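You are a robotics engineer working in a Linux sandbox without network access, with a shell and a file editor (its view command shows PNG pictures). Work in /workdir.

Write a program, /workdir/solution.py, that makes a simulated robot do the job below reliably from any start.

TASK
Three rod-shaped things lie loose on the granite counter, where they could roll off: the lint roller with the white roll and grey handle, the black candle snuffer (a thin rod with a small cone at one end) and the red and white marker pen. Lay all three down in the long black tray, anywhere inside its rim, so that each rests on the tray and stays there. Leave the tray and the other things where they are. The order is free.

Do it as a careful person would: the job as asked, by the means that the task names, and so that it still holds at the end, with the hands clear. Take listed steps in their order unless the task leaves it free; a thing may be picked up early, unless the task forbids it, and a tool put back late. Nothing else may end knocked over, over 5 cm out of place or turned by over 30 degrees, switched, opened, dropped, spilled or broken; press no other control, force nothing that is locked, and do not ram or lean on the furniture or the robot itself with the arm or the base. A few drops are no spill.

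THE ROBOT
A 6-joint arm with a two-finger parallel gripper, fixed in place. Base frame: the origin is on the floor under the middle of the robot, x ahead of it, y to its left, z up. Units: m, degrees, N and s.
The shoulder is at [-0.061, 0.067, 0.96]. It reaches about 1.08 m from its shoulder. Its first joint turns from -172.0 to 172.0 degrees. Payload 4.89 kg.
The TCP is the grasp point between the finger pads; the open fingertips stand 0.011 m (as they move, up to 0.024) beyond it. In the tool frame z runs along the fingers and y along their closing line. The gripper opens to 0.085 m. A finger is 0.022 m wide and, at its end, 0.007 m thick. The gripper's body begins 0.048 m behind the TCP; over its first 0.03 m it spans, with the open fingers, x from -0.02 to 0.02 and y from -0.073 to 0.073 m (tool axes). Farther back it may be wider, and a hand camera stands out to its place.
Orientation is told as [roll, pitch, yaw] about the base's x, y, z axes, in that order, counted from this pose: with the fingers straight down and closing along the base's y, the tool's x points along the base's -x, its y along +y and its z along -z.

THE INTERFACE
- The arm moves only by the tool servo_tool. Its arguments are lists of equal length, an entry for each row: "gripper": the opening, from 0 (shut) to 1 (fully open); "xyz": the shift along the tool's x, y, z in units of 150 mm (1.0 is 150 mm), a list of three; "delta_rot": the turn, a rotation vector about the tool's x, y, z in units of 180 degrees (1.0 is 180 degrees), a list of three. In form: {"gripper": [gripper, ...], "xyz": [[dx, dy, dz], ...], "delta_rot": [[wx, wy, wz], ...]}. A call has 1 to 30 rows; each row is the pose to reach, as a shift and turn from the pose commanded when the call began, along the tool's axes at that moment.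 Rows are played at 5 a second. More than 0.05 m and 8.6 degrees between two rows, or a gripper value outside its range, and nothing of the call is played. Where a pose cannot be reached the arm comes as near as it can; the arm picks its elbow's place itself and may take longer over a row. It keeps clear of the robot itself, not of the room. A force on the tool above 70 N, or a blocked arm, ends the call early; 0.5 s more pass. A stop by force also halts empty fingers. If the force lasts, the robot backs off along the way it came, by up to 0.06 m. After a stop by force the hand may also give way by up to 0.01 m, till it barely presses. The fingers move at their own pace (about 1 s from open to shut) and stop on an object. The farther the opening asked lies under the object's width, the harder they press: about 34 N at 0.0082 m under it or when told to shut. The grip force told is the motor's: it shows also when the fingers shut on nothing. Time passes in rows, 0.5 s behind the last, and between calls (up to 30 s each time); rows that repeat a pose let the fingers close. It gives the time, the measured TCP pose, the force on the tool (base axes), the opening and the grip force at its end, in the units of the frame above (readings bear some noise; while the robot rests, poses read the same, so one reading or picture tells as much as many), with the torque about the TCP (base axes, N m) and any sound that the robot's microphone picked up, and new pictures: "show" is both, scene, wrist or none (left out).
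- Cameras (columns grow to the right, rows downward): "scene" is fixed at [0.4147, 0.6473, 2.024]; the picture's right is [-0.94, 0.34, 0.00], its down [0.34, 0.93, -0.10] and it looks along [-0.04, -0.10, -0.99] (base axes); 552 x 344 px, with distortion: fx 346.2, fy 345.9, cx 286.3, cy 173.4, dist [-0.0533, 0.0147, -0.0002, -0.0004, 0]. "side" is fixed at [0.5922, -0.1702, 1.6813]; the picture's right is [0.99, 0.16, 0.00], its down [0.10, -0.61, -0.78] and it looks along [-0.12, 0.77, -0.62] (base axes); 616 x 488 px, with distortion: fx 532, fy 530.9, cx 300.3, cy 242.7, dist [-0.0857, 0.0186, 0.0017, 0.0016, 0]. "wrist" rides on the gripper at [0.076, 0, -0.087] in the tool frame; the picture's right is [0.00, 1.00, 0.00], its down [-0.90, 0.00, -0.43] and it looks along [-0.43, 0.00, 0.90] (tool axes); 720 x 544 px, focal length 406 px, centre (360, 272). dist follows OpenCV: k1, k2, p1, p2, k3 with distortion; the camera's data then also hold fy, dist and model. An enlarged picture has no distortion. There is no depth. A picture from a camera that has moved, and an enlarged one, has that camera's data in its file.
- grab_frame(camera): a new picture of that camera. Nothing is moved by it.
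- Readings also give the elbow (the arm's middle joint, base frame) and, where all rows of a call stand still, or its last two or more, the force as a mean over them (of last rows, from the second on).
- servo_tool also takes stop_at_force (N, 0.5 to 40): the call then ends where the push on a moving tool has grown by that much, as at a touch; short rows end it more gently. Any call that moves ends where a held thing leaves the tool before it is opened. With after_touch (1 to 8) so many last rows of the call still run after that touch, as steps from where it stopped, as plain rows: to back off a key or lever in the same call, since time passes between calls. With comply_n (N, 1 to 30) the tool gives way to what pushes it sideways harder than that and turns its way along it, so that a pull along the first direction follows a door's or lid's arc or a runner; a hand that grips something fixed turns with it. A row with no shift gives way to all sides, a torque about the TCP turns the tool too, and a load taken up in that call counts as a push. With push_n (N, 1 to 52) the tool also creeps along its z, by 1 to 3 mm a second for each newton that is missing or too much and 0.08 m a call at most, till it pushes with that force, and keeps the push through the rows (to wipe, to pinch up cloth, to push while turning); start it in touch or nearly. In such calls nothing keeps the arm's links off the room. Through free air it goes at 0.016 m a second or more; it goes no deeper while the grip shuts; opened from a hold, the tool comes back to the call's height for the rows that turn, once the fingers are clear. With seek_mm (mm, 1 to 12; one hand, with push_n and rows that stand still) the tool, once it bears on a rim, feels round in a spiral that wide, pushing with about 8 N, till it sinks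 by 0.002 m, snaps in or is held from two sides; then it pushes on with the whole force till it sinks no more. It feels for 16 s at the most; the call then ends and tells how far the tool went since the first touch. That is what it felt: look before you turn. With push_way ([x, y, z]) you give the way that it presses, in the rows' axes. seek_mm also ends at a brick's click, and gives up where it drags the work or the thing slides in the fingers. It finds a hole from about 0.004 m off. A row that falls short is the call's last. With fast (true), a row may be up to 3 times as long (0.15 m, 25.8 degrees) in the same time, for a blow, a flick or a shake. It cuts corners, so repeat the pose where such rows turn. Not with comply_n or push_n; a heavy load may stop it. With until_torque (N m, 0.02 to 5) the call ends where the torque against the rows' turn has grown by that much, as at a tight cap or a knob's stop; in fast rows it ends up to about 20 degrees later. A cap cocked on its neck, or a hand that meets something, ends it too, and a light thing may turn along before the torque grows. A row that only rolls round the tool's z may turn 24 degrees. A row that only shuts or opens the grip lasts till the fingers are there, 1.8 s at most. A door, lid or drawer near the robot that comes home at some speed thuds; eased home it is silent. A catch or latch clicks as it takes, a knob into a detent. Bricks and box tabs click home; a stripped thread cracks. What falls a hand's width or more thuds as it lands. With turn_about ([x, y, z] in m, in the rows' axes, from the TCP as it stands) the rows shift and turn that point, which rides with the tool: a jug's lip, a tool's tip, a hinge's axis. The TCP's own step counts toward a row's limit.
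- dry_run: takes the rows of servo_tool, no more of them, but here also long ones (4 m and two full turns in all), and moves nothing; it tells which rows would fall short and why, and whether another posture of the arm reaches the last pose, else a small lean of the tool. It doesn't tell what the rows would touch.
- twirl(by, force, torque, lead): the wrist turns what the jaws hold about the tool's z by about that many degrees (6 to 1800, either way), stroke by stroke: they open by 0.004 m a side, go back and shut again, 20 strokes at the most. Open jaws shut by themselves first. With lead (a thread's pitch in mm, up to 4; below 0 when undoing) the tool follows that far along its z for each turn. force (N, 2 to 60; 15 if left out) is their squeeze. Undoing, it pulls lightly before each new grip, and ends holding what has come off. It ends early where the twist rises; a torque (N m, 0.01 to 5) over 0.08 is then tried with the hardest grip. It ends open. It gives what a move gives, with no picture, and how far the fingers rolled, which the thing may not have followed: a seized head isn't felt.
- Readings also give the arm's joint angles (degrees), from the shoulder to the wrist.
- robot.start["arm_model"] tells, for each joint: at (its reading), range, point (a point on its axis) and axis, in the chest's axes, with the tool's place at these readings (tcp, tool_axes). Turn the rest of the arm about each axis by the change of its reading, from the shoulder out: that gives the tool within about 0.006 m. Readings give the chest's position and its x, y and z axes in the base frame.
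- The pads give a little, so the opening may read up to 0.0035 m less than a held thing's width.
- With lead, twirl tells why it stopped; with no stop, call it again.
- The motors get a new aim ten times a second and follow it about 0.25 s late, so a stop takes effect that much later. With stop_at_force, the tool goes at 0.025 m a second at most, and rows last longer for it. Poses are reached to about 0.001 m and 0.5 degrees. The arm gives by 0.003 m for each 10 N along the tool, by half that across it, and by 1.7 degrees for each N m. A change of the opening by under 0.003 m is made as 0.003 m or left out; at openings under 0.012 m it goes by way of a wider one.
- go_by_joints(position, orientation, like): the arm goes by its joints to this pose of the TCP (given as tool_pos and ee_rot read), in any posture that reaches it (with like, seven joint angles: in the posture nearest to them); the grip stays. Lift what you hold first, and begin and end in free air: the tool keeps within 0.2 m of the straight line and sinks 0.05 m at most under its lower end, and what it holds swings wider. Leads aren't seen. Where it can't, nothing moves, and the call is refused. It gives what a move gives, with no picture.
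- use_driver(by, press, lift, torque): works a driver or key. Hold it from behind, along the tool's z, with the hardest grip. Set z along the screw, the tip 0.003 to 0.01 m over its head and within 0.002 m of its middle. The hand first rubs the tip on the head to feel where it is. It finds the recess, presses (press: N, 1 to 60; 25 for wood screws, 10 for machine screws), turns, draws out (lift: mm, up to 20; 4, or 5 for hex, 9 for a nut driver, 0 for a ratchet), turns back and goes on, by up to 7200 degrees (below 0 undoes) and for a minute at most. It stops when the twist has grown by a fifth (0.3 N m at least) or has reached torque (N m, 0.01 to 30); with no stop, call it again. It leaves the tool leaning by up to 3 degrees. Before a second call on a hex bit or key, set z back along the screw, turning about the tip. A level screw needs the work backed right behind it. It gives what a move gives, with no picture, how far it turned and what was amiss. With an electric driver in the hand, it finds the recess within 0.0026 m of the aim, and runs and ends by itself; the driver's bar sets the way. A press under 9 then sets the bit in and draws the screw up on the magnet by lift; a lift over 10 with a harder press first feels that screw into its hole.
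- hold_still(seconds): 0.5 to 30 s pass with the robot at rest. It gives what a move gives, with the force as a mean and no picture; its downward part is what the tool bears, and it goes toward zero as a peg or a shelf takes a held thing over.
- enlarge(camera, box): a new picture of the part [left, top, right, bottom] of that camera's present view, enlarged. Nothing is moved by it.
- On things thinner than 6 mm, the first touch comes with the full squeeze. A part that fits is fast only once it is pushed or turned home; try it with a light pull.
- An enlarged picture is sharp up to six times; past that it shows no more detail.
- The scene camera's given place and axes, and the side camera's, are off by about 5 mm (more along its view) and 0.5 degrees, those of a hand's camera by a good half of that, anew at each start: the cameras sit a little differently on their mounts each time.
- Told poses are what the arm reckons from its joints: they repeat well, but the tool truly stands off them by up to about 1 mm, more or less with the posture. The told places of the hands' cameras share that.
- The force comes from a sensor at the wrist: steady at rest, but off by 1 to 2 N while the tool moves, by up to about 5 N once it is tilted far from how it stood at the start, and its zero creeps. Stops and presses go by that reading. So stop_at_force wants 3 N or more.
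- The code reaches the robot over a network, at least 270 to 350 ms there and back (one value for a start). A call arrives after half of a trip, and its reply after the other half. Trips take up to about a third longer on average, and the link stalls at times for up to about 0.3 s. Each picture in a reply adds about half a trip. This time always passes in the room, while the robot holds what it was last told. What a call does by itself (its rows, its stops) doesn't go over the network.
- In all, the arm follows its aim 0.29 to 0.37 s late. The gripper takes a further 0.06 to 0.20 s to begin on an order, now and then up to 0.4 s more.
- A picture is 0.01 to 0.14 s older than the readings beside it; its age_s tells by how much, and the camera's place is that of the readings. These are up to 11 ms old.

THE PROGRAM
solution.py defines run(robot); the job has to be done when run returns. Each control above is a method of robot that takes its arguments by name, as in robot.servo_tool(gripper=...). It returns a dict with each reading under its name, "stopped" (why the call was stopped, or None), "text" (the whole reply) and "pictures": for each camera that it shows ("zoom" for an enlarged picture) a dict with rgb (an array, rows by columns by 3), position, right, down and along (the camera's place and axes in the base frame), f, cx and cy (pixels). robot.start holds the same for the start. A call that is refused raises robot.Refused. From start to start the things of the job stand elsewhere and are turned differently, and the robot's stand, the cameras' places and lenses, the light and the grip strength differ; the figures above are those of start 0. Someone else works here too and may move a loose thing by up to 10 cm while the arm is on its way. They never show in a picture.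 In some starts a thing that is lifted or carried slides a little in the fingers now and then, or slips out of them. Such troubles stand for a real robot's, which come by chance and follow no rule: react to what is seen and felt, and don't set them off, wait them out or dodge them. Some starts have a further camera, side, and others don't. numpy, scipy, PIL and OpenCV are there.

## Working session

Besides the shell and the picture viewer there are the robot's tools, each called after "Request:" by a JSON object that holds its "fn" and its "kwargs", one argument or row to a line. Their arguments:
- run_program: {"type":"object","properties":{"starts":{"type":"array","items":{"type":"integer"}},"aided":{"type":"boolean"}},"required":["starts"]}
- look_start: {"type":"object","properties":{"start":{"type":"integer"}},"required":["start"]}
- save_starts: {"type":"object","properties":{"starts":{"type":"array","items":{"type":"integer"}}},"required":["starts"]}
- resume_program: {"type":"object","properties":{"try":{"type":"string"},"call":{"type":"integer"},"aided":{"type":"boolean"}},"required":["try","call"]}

Start 0 reads:
time_s: 0.0
tool_pos: [0.155, 0.4481, 1.264]
ee_rot: [0.0, 0.0, 0.1]
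contact_force: [0.0, 0.0, 0.0]
moment: [0.0, 0.0, 0.0]
finger_gap: 0.0851
gripper_force: 0.1
joint angles: [61.0, -4.7, 0.0, 76.5, 71.9, 90.0, 60.9]
elbow: [0.037, -0.0268, 1.384]
chest position: [0.0, -0.0, 0.9601]
chest axes: [[1.0, 0.0, 0.0], [0.0, 1.0, 0.0], [0.0, 0.0, 1.0]]
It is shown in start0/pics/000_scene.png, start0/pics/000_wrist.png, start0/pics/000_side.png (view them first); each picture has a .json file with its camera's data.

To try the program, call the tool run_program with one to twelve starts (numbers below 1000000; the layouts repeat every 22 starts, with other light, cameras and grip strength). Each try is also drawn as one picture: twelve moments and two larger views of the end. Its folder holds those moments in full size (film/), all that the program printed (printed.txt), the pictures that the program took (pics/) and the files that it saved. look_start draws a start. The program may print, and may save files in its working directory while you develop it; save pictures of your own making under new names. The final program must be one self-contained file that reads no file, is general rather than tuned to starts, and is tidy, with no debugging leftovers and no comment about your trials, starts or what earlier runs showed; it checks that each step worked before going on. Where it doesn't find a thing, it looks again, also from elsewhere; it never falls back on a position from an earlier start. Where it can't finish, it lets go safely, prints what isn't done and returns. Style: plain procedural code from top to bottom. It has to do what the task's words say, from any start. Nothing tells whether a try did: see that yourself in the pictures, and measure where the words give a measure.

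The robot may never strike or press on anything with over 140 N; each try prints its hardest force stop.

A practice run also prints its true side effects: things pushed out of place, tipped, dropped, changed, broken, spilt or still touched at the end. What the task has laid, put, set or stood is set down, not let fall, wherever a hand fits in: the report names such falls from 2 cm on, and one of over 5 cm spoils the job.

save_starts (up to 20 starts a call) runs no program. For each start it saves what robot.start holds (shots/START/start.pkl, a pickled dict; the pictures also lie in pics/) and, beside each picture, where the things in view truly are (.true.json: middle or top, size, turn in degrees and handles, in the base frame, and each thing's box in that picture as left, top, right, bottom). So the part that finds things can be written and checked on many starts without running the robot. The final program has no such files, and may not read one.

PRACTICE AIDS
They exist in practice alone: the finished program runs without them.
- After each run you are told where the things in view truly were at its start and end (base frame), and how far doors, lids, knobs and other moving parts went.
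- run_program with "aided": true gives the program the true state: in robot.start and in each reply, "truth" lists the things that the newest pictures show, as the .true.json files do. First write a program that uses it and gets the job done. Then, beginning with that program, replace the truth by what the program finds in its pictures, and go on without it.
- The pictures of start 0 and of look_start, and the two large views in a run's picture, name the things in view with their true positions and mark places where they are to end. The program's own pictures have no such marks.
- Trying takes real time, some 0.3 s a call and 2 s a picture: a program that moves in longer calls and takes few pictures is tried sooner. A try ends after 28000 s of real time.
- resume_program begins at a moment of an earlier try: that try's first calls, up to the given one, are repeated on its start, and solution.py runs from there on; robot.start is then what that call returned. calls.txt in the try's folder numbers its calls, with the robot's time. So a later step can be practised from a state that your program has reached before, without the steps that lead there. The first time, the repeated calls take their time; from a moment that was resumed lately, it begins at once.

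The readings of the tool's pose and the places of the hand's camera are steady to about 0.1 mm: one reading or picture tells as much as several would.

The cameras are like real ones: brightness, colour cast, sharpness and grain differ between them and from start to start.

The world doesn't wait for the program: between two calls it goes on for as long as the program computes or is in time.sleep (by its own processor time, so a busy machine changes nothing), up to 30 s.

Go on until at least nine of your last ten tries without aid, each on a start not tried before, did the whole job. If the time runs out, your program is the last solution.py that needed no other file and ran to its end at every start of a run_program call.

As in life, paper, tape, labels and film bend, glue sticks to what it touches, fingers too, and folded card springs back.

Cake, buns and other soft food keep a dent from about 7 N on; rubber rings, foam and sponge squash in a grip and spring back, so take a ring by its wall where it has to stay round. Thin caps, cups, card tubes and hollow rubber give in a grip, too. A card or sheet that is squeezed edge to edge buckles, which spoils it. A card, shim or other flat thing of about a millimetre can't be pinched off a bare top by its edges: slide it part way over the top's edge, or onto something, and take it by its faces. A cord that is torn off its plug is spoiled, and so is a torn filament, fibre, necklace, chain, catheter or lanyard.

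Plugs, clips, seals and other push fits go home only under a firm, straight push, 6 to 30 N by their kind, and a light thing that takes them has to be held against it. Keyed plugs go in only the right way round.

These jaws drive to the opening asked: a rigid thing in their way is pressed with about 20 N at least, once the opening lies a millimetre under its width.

View /workdir/start0/pics/000_scene.png

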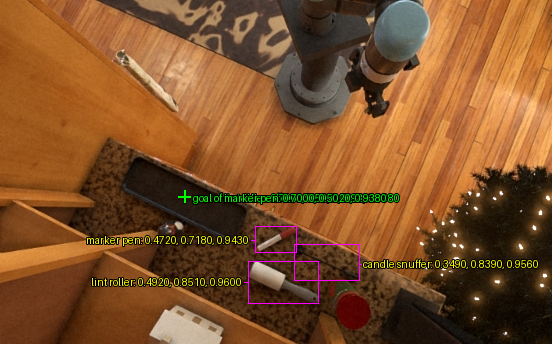

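View /workdir/start0/pics/000_wrist.png

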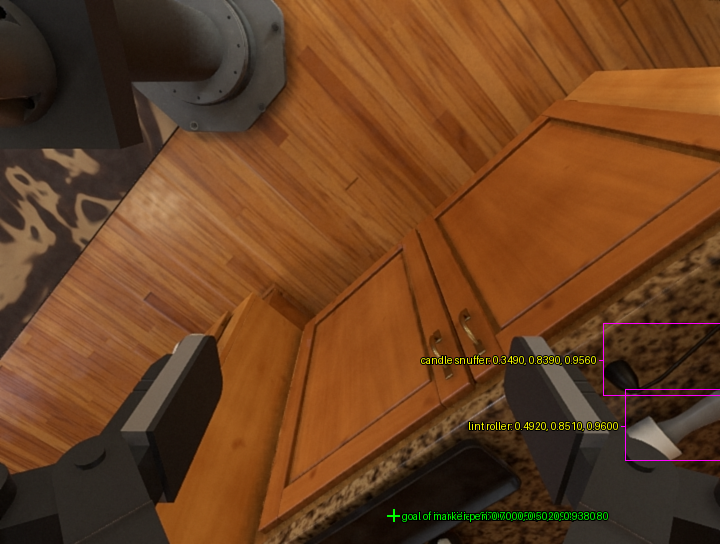

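View /workdir/start0/pics/000_side.png

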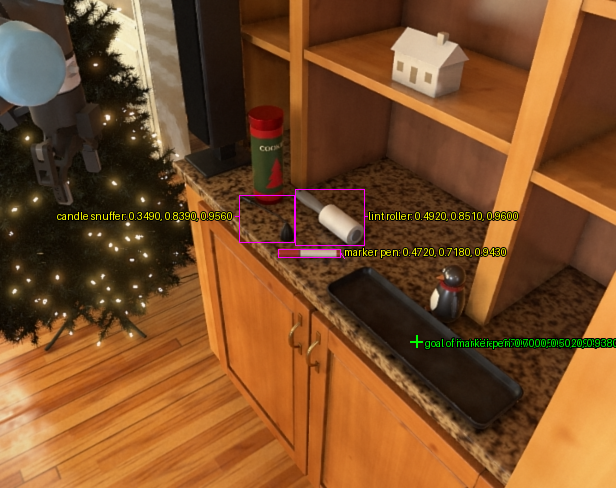

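```bash
cd /workdir; ls -laR . | head -60; for f in start0/pics/*.json; do echo $f; cat $f; echo; done; nproc; free -g; python3 -V; pip list 2>/dev/null
```

```text
.:
total 16
drwxr-xr-x  4 agent agent 4096 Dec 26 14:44 .
drwxr-xr-x 22 root  root  4096 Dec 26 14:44 ..
drwxr-xr-x  2 agent agent 4096 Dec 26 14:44 pics
drwxr-xr-x  3 agent agent 4096 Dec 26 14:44 start0

./pics:
total 8
drwxr-xr-x 2 agent agent 4096 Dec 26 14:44 .
drwxr-xr-x 4 agent agent 4096 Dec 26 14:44 ..

./start0:
total 12
drwxr-xr-x 3 agent agent 4096 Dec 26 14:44 .
drwxr-xr-x 4 agent agent 4096 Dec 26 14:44 ..
drwxr-xr-x 2 agent agent 4096 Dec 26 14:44 pics

./start0/pics:
total 1260
drwxr-xr-x 2 agent agent   4096 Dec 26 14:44 .
drwxr-xr-x 3 agent agent   4096 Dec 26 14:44 ..
-rw-r--r-- 1 agent agent    276 Jan  1  1970 000_scene.json
-rw-r--r-- 1 agent agent 327579 Jan  1  1970 000_scene.png
-rw-r--r-- 1 agent agent    275 Jan  1  1970 000_side.json
-rw-r--r-- 1 agent agent 431743 Jan  1  1970 000_side.png
-rw-r--r-- 1 agent agent    195 Jan  1  1970 000_wrist.json
-rw-r--r-- 1 agent agent 505841 Jan  1  1970 000_wrist.png
start0/pics/000_scene.json
{"position": [0.4147, 0.6473, 2.024], "right": [-0.9392, 0.3434, 0.0], "down": [0.3415, 0.9342, -0.103], "along": [-0.0354, -0.0968, -0.9947], "f": 346.2, "cx": 286.3, "cy": 173.4, "fy": 345.9, "dist": [-0.0533, 0.0147, -0.0002, -0.0004, 0], "model": "radial", "age_s": 0.027}
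start0/pics/000_side.json
{"position": [0.5922, -0.1702, 1.6813], "right": [0.9877, 0.1563, 0.0], "down": [0.097, -0.6127, -0.7843], "along": [-0.1226, 0.7747, -0.6204], "f": 532.0, "cx": 300.3, "cy": 242.7, "fy": 530.9, "dist": [-0.0857, 0.0186, 0.0017, 0.0016, 0], "model": "radial", "age_s": 0.042}
start0/pics/000_wrist.json
{"position": [0.0784, 0.4479, 1.3503], "right": [-0.0016, 1.0, 0.0007], "down": [0.9022, 0.0012, 0.4313], "along": [0.4313, 0.0014, -0.9022], "f": 406.1, "cx": 360.0, "cy": 272.0, "age_s": 0.028}
2
               total        used        free      shared  buff/cache   available
Mem:               3           0           3           0           0           3
Swap:              0           0           0
Python 3.13.15
```

Request:
{"fn": "save_starts", "kwargs": {
  "starts": [0,1,2,3,4,5,6,7,8,9,10,11,12,13,14,15,16,17,18,19]
}}

```text
shots/0: start.pkl, pics/000_scene.true.json, pics/000_wrist.true.json, pics/000_side.true.json
shots/1: start.pkl, pics/000_scene.true.json, pics/000_wrist.true.json, pics/000_side.true.json
shots/2: start.pkl, pics/000_scene.true.json, pics/000_wrist.true.json, pics/000_side.true.json
shots/3: start.pkl, pics/000_scene.true.json, pics/000_wrist.true.json, pics/000_side.true.json
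shots/4: start.pkl, pics/000_scene.true.json, pics/000_wrist.true.json, pics/000_side.true.json
shots/5: start.pkl, pics/000_scene.true.json, pics/000_wrist.true.json, pics/000_side.true.json
shots/6: start.pkl, pics/000_scene.true.json, pics/000_wrist.true.json, pics/000_side.true.json
shots/7: start.pkl, pics/000_scene.true.json, pics/000_wrist.true.json, pics/000_side.true.json
shots/8: start.pkl, pics/000_scene.true.json, pics/000_wrist.true.json, pics/000_side.true.json
shots/9: start.pkl, pics/000_scene.true.json, pics/000_wrist.true.json, pics/000_side.true.json
shots/10: start.pkl, pics/000_scene.true.json, pics/000_wrist.true.json, pics/000_side.true.json
shots/11: start.pkl, pics/000_scene.true.json, pics/000_wrist.true.json, pics/000_side.true.json
shots/12: start.pkl, pics/000_scene.true.json, pics/000_wrist.true.json, pics/000_side.true.json
shots/13: start.pkl, pics/000_scene.true.json, pics/000_wrist.true.json, pics/000_side.true.json
shots/14: start.pkl, pics/000_scene.true.json, pics/000_wrist.true.json, pics/000_side.true.json
shots/15: start.pkl, pics/000_scene.true.json, pics/000_wrist.true.json, pics/000_side.true.json
shots/16: start.pkl, pics/000_scene.true.json, pics/000_wrist.true.json, pics/000_side.true.json
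shots/17: start.pkl, pics/000_scene.true.json, pics/000_wrist.true.json, pics/000_side.true.json
shots/18: start.pkl, pics/000_scene.true.json, pics/000_wrist.true.json, pics/000_side.true.json
shots/19: start.pkl, pics/000_scene.true.json, pics/000_wrist.true.json, pics/000_side.true.json
```

```bash
cd /workdir; python3 -c "
import numpy, scipy, cv2, PIL
print(numpy.__version__, scipy.__version__, cv2.__version__, PIL.__version__)
"; python3 -c "help('modules')" 2>/dev/null | head -100; which gcc g++ cc
```

```text
2.3.5 1.16.1 4.12.0 12.3.0

Please wait a moment while I gather a list of all available modules...

OpenGL              _stat               fcntl               readline
PIL                 _statistics         filecmp             reprlib
__future__          _string             fileinput           resource
__hello__           _strptime           fnmatch             rlcompleter
__phello__          _struct             fractions           robot_link
_abc                _suggestions        fsspec              runpy
_aix_support        _symtable           ftplib              sched
_android_support    _sysconfig          functools           scipy
_apple_support      _sysconfigdata__linux_x86_64-linux-gnu gc                  secrets
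_ast                _testbuffer         genericpath         select
_asyncio            _testcapi           getopt              selectors
_bisect             _testclinic         getpass             shelve
_blake2             _testclinic_limited gettext             shlex
_bz2                _testexternalinspection glfw                shutil
_codecs             _testimportmultiple glob                signal
_codecs_cn          _testinternalcapi   graphlib            site
_codecs_hk          _testlimitedcapi    grp                 smtplib
_codecs_iso2022     _testmultiphase     gzip                socket
_codecs_jp          _testsinglephase    hashlib             socketserver
_codecs_kr          _thread             heapq               sqlite3
_codecs_tw          _threading_local    hmac                sre_compile
_collections        _tokenize           html                sre_constants
_collections_abc    _tracemalloc        http                sre_parse
_colorize           _typing             idlelib             ssl
_compat_pickle      _uuid               imaplib             stat
_compression        _warnings           importlib           statistics
_contextvars        _weakref            importlib_resources string
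_csv                _weakrefset         inspect             stringprep
_ctypes             _xxtestfuzz         io                  struct
_ctypes_test        _zoneinfo           ipaddress           subprocess
_curses             abc                 itertools           symtable
_curses_panel       absl                json                sys
_datetime           antigravity         keyword             sysconfig
_dbm                argparse            linecache           syslog
_decimal            array               locale              tabnanny
_elementtree        ast                 logging             tarfile
_functools          asyncio             lzma                tempfile
_gdbm               atexit              mailbox             termios
_hashlib            base64              marshal             test
_heapq              bdb                 math                textwrap
_imp                binascii            mimetypes           this
_interpchannels     bisect              mmap                threading
_interpqueues       builtins            modulefinder        time
_interpreters       bz2                 mujoco              timeit
_io                 cProfile            multiprocessing     tkinter
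_ios_support        calendar            netrc               token
_json               cmath               ntpath              tokenize
_locale             cmd                 nturl2path          tomllib
_lsprof             code                numbers             trace
_lzma               codecs              numpy               traceback
_markupbase         codeop              opcode              tracemalloc
_md5                collections         operator            tty
_multibytecodec     colorsys            optparse            turtle
_multiprocessing    compileall          os                  turtledemo
_opcode             concurrent          pathlib             types
_opcode_metadata    configparser        pdb                 typing
_operator           contextlib          pickle              typing_extensions
_osx_support        contextvars         pickletools         unicodedata
_pickle             copy                pkgutil             unittest
_posixshmem         copyreg             platform            urllib
_posixsubprocess    csv                 plistlib            uuid
_py_abc             ctypes              poplib              venv
_pydatetime         curses              posix               warnings
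_pydecimal          cv2                 posixpath           wave
_pyio               dataclasses         pprint              weakref
_pylong             datetime            profile             webbrowser
_pyrepl             dbm                 pstats              wsgiref
_queue              decimal             pty                 xml
_random             difflib             pwd                 xmlrpc
_sha1               dis                 py_compile          xxlimited
_sha2               doctest             pyclbr              xxlimited_35
_sha3               email               pydoc               xxsubtype
_signal             encodings           pydoc_data          zipapp
_sitebuiltins       ensurepip           pyexpat             zipfile
_socket             enum                queue               zipimport
_sqlite3            errno               quopri              zipp
_sre                etils               random              zlib
_ssl                faulthandler        re                  zoneinfo

Enter any module name to get more help.  Or, type "modules spam" to search
for modules whose name or summary contain the string "spam".
which: no gcc in (/usr/local/sbin:/usr/local/bin:/usr/sbin:/usr/bin:/sbin:/bin)
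which: no g++ in (/usr/local/sbin:/usr/local/bin:/usr/sbin:/usr/bin:/sbin:/bin)
which: no cc in (/usr/local/sbin:/usr/local/bin:/usr/sbin:/usr/bin:/sbin:/bin)
```

Request:
{"fn": "save_starts", "kwargs": {
  "starts": [20,21,22,23,24,25,26,27,28,29,30,31,32,33,34,35,36,37,38,39]
}}

```text
shots/20: start.pkl, pics/000_scene.true.json, pics/000_wrist.true.json, pics/000_side.true.json
shots/21: start.pkl, pics/000_scene.true.json, pics/000_wrist.true.json, pics/000_side.true.json
shots/22: start.pkl, pics/000_scene.true.json, pics/000_wrist.true.json, pics/000_side.true.json
shots/23: start.pkl, pics/000_scene.true.json, pics/000_wrist.true.json, pics/000_side.true.json
shots/24: start.pkl, pics/000_scene.true.json, pics/000_wrist.true.json, pics/000_side.true.json
shots/25: start.pkl, pics/000_scene.true.json, pics/000_wrist.true.json, pics/000_side.true.json
shots/26: start.pkl, pics/000_scene.true.json, pics/000_wrist.true.json, pics/000_side.true.json
shots/27: start.pkl, pics/000_scene.true.json, pics/000_wrist.true.json, pics/000_side.true.json
shots/28: start.pkl, pics/000_scene.true.json, pics/000_wrist.true.json, pics/000_side.true.json
shots/29: start.pkl, pics/000_scene.true.json, pics/000_wrist.true.json, pics/000_side.true.json
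shots/30: start.pkl, pics/000_scene.true.json, pics/000_wrist.true.json, pics/000_side.true.json
shots/31: start.pkl, pics/000_scene.true.json, pics/000_wrist.true.json, pics/000_side.true.json
shots/32: start.pkl, pics/000_scene.true.json, pics/000_wrist.true.json, pics/000_side.true.json
shots/33: start.pkl, pics/000_scene.true.json, pics/000_wrist.true.json, pics/000_side.true.json
shots/34: start.pkl, pics/000_scene.true.json, pics/000_wrist.true.json, pics/000_side.true.json
shots/35: start.pkl, pics/000_scene.true.json, pics/000_wrist.true.json, pics/000_side.true.json
shots/36: start.pkl, pics/000_scene.true.json, pics/000_wrist.true.json, pics/000_side.true.json
shots/37: start.pkl, pics/000_scene.true.json, pics/000_wrist.true.json, pics/000_side.true.json
shots/38: start.pkl, pics/000_scene.true.json, pics/000_wrist.true.json, pics/000_side.true.json
shots/39: start.pkl, pics/000_scene.true.json, pics/000_wrist.true.json, pics/000_side.true.json
```

```bash
cd /workdir; ls shots/0 shots/0/pics; for c in scene side wrist; do cat shots/0/pics/000_$c.true.json; echo; done; python3 -c "
import pickle
d=pickle.load(open('shots/0/start.pkl','rb'))
for k,v in d.items():
    if k=='pictures':
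        for c,p in v.items(): print(c,{a:(b if a!='rgb' else b.shape) for a,b in p.items()})
    else: print(k,':',v)
"
```

```text
shots/0:
pics
start.pkl

shots/0/pics:
000_scene.json
000_scene.png
000_scene.true.json
000_side.json
000_side.png
000_side.true.json
000_wrist.json
000_wrist.png
000_wrist.true.json
{"time_s": 0.0, "things": [{"name": "candle snuffer", "centre": [0.349, 0.839, 0.956], "size": [0.218, 0.034, 0.045], "yaw": -45.0, "tilt": 0, "foot_top_z": [0.933, 0.98], "box": [294, 244, 359, 280]}, {"name": "black tray", "top": [0.7, 0.502, 0.938], "size": [0.386, 0.106], "yaw": -45.0}, {"name": "lint roller", "centre": [0.492, 0.851, 0.96], "size": [0.217, 0.051, 0.051], "yaw": -45.0, "tilt": 0, "foot_top_z": [0.934, 0.985], "handles": [[0.452, 0.891, 0.96]], "box": [248, 261, 318, 303]}, {"name": "marker pen", "centre": [0.472, 0.718, 0.943], "size": [0.135, 0.02, 0.018], "yaw": -171.0, "tilt": 0, "foot_top_z": [0.934, 0.952], "box": [255, 226, 296, 252]}]}
{"time_s": 0.0, "things": [{"name": "candle snuffer", "centre": [0.349, 0.839, 0.956], "size": [0.218, 0.034, 0.045], "yaw": -45.0, "tilt": 0, "foot_top_z": [0.933, 0.98], "box": [239, 195, 294, 242]}, {"name": "black tray", "top": [0.7, 0.502, 0.938], "size": [0.386, 0.106], "yaw": -45.0}, {"name": "lint roller", "centre": [0.492, 0.851, 0.96], "size": [0.217, 0.051, 0.051], "yaw": -45.0, "tilt": 0, "foot_top_z": [0.934, 0.985], "handles": [[0.452, 0.891, 0.96]], "box": [295, 189, 364, 245]}, {"name": "marker pen", "centre": [0.472, 0.718, 0.943], "size": [0.135, 0.02, 0.018], "yaw": -171.0, "tilt": 0, "foot_top_z": [0.934, 0.952], "box": [278, 249, 340, 257]}]}
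{"time_s": 0.0, "things": [{"name": "candle snuffer", "centre": [0.349, 0.839, 0.956], "size": [0.218, 0.034, 0.045], "yaw": -45.0, "tilt": 0, "foot_top_z": [0.933, 0.98], "box": [603, 323, 720, 395]}, {"name": "black tray", "top": [0.7, 0.502, 0.938], "size": [0.386, 0.106], "yaw": -45.0}, {"name": "lint roller", "centre": [0.492, 0.851, 0.96], "size": [0.217, 0.051, 0.051], "yaw": -45.0, "tilt": 0, "foot_top_z": [0.934, 0.985], "handles": [[0.452, 0.891, 0.96]], "box": [625, 389, 720, 460]}, {"name": "marker pen", "centre": [0.472, 0.718, 0.943], "size": [0.135, 0.02, 0.018], "yaw": -171.0, "tilt": 0, "foot_top_z": [0.934, 0.952]}]}
stopped : None
text : time_s: 0.0
tool_pos: [0.155, 0.4481, 1.264]
ee_rot: [0.0, 0.0, 0.1]
contact_force: [0.0, 0.0, 0.0]
moment: [0.0, 0.0, 0.0]
finger_gap: 0.0851
gripper_force: 0.1
joint angles: [61.0, -4.7, 0.0, 76.5, 71.9, 90.0, 60.9]
elbow: [0.037, -0.0268, 1.384]
chest position: [0.0, -0.0, 0.9601]
chest axes: [[1.0, 0.0, 0.0], [0.0, 1.0, 0.0], [0.0, 0.0, 1.0]]
time_s : 0.0
tool_pos : [0.155, 0.4481, 1.264]
ee_rot : [0.0, 0.0, 0.1]
contact_force : [0.0, 0.0, 0.0]
moment : [0.0, 0.0, 0.0]
finger_gap : 0.0851
gripper_force : 0.1
joint angles : [61.0, -4.7, 0.0, 76.5, 71.9, 90.0, 60.9]
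elbow : [0.037, -0.0268, 1.384]
chest position : [0.0, -0.0, 0.9601]
chest axes : [[1.0, 0.0, 0.0], [0.0, 1.0, 0.0], [0.0, 0.0, 1.0]]
scene {'position': array([0.4147, 0.6473, 2.024 ]), 'right': array([-0.9392,  0.3434,  0.    ]), 'down': array([ 0.3415,  0.9342, -0.103 ]), 'along': array([-0.0354, -0.0968, -0.9947]), 'f': 346.2, 'cx': 286.3, 'cy': 173.4, 'fy': 345.9, 'dist': array([-0.0533,  0.0147, -0.0002, -0.0004,  0.    ]), 'model': 'radial', 'age_s': 0.027, 'rgb': (344, 552, 3)}
wrist {'position': array([0.0784, 0.4479, 1.3503]), 'right': array([-1.6e-03,  1.0e+00,  7.0e-04]), 'down': array([0.9022, 0.0012, 0.4313]), 'along': array([ 0.4313,  0.0014, -0.9022]), 'f': 406.1, 'cx': 360.0, 'cy': 272.0, 'age_s': 0.028, 'rgb': (544, 720, 3)}
side {'position': array([ 0.5922, -0.1702,  1.6813]), 'right': array([0.9877, 0.1563, 0.    ]), 'down': array([ 0.097 , -0.6127, -0.7843]), 'along': array([-0.1226,  0.7747, -0.6204]), 'f': 532.0, 'cx': 300.3, 'cy': 242.7, 'fy': 530.9, 'dist': array([-0.0857,  0.0186,  0.0017,  0.0016,  0.    ]), 'model': 'radial', 'age_s': 0.042, 'rgb': (488, 616, 3)}
arm_model : {'at': [61.02, -4.67, 0.0, 76.5, 71.87, 90.02, 60.91], 'range': [[-170.0, 170.0], [-95.0, 112.0], [0.0, 0.0], [2.0, 164.0], [-66.0, 273.0], [-170.0, 170.0], [-175.0, 175.0]], 'point': [[0.06, 0.0, 0.0], [-0.0607, 0.0669, 0.0], [-0.0607, 0.0669, 0.0], [0.0371, -0.0269, 0.4236], [0.2176, 0.2989, 0.5458], [0.1065, 0.3605, 0.5458], [0.155, 0.448, 0.4459]], 'axis': [[0.0, 0.0, 1.0], [-0.8748, 0.4846, 0.0], [0.0, 0.0, 0.0], [-0.8748, 0.4846, 0.0], [0.8748, -0.4846, 0.0], [-0.4846, -0.8748, -0.0007], [0.0007, 0.0004, -1.0]], 'slides': [False, False, False, False, False, False, False], 'tcp': [0.1551, 0.448, 0.3038], 'tool_axes': [[-1.0, -0.0018, -0.0007], [-0.0018, 1.0, 0.0004], [0.0007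, 0.0004, -1.0]]}
```

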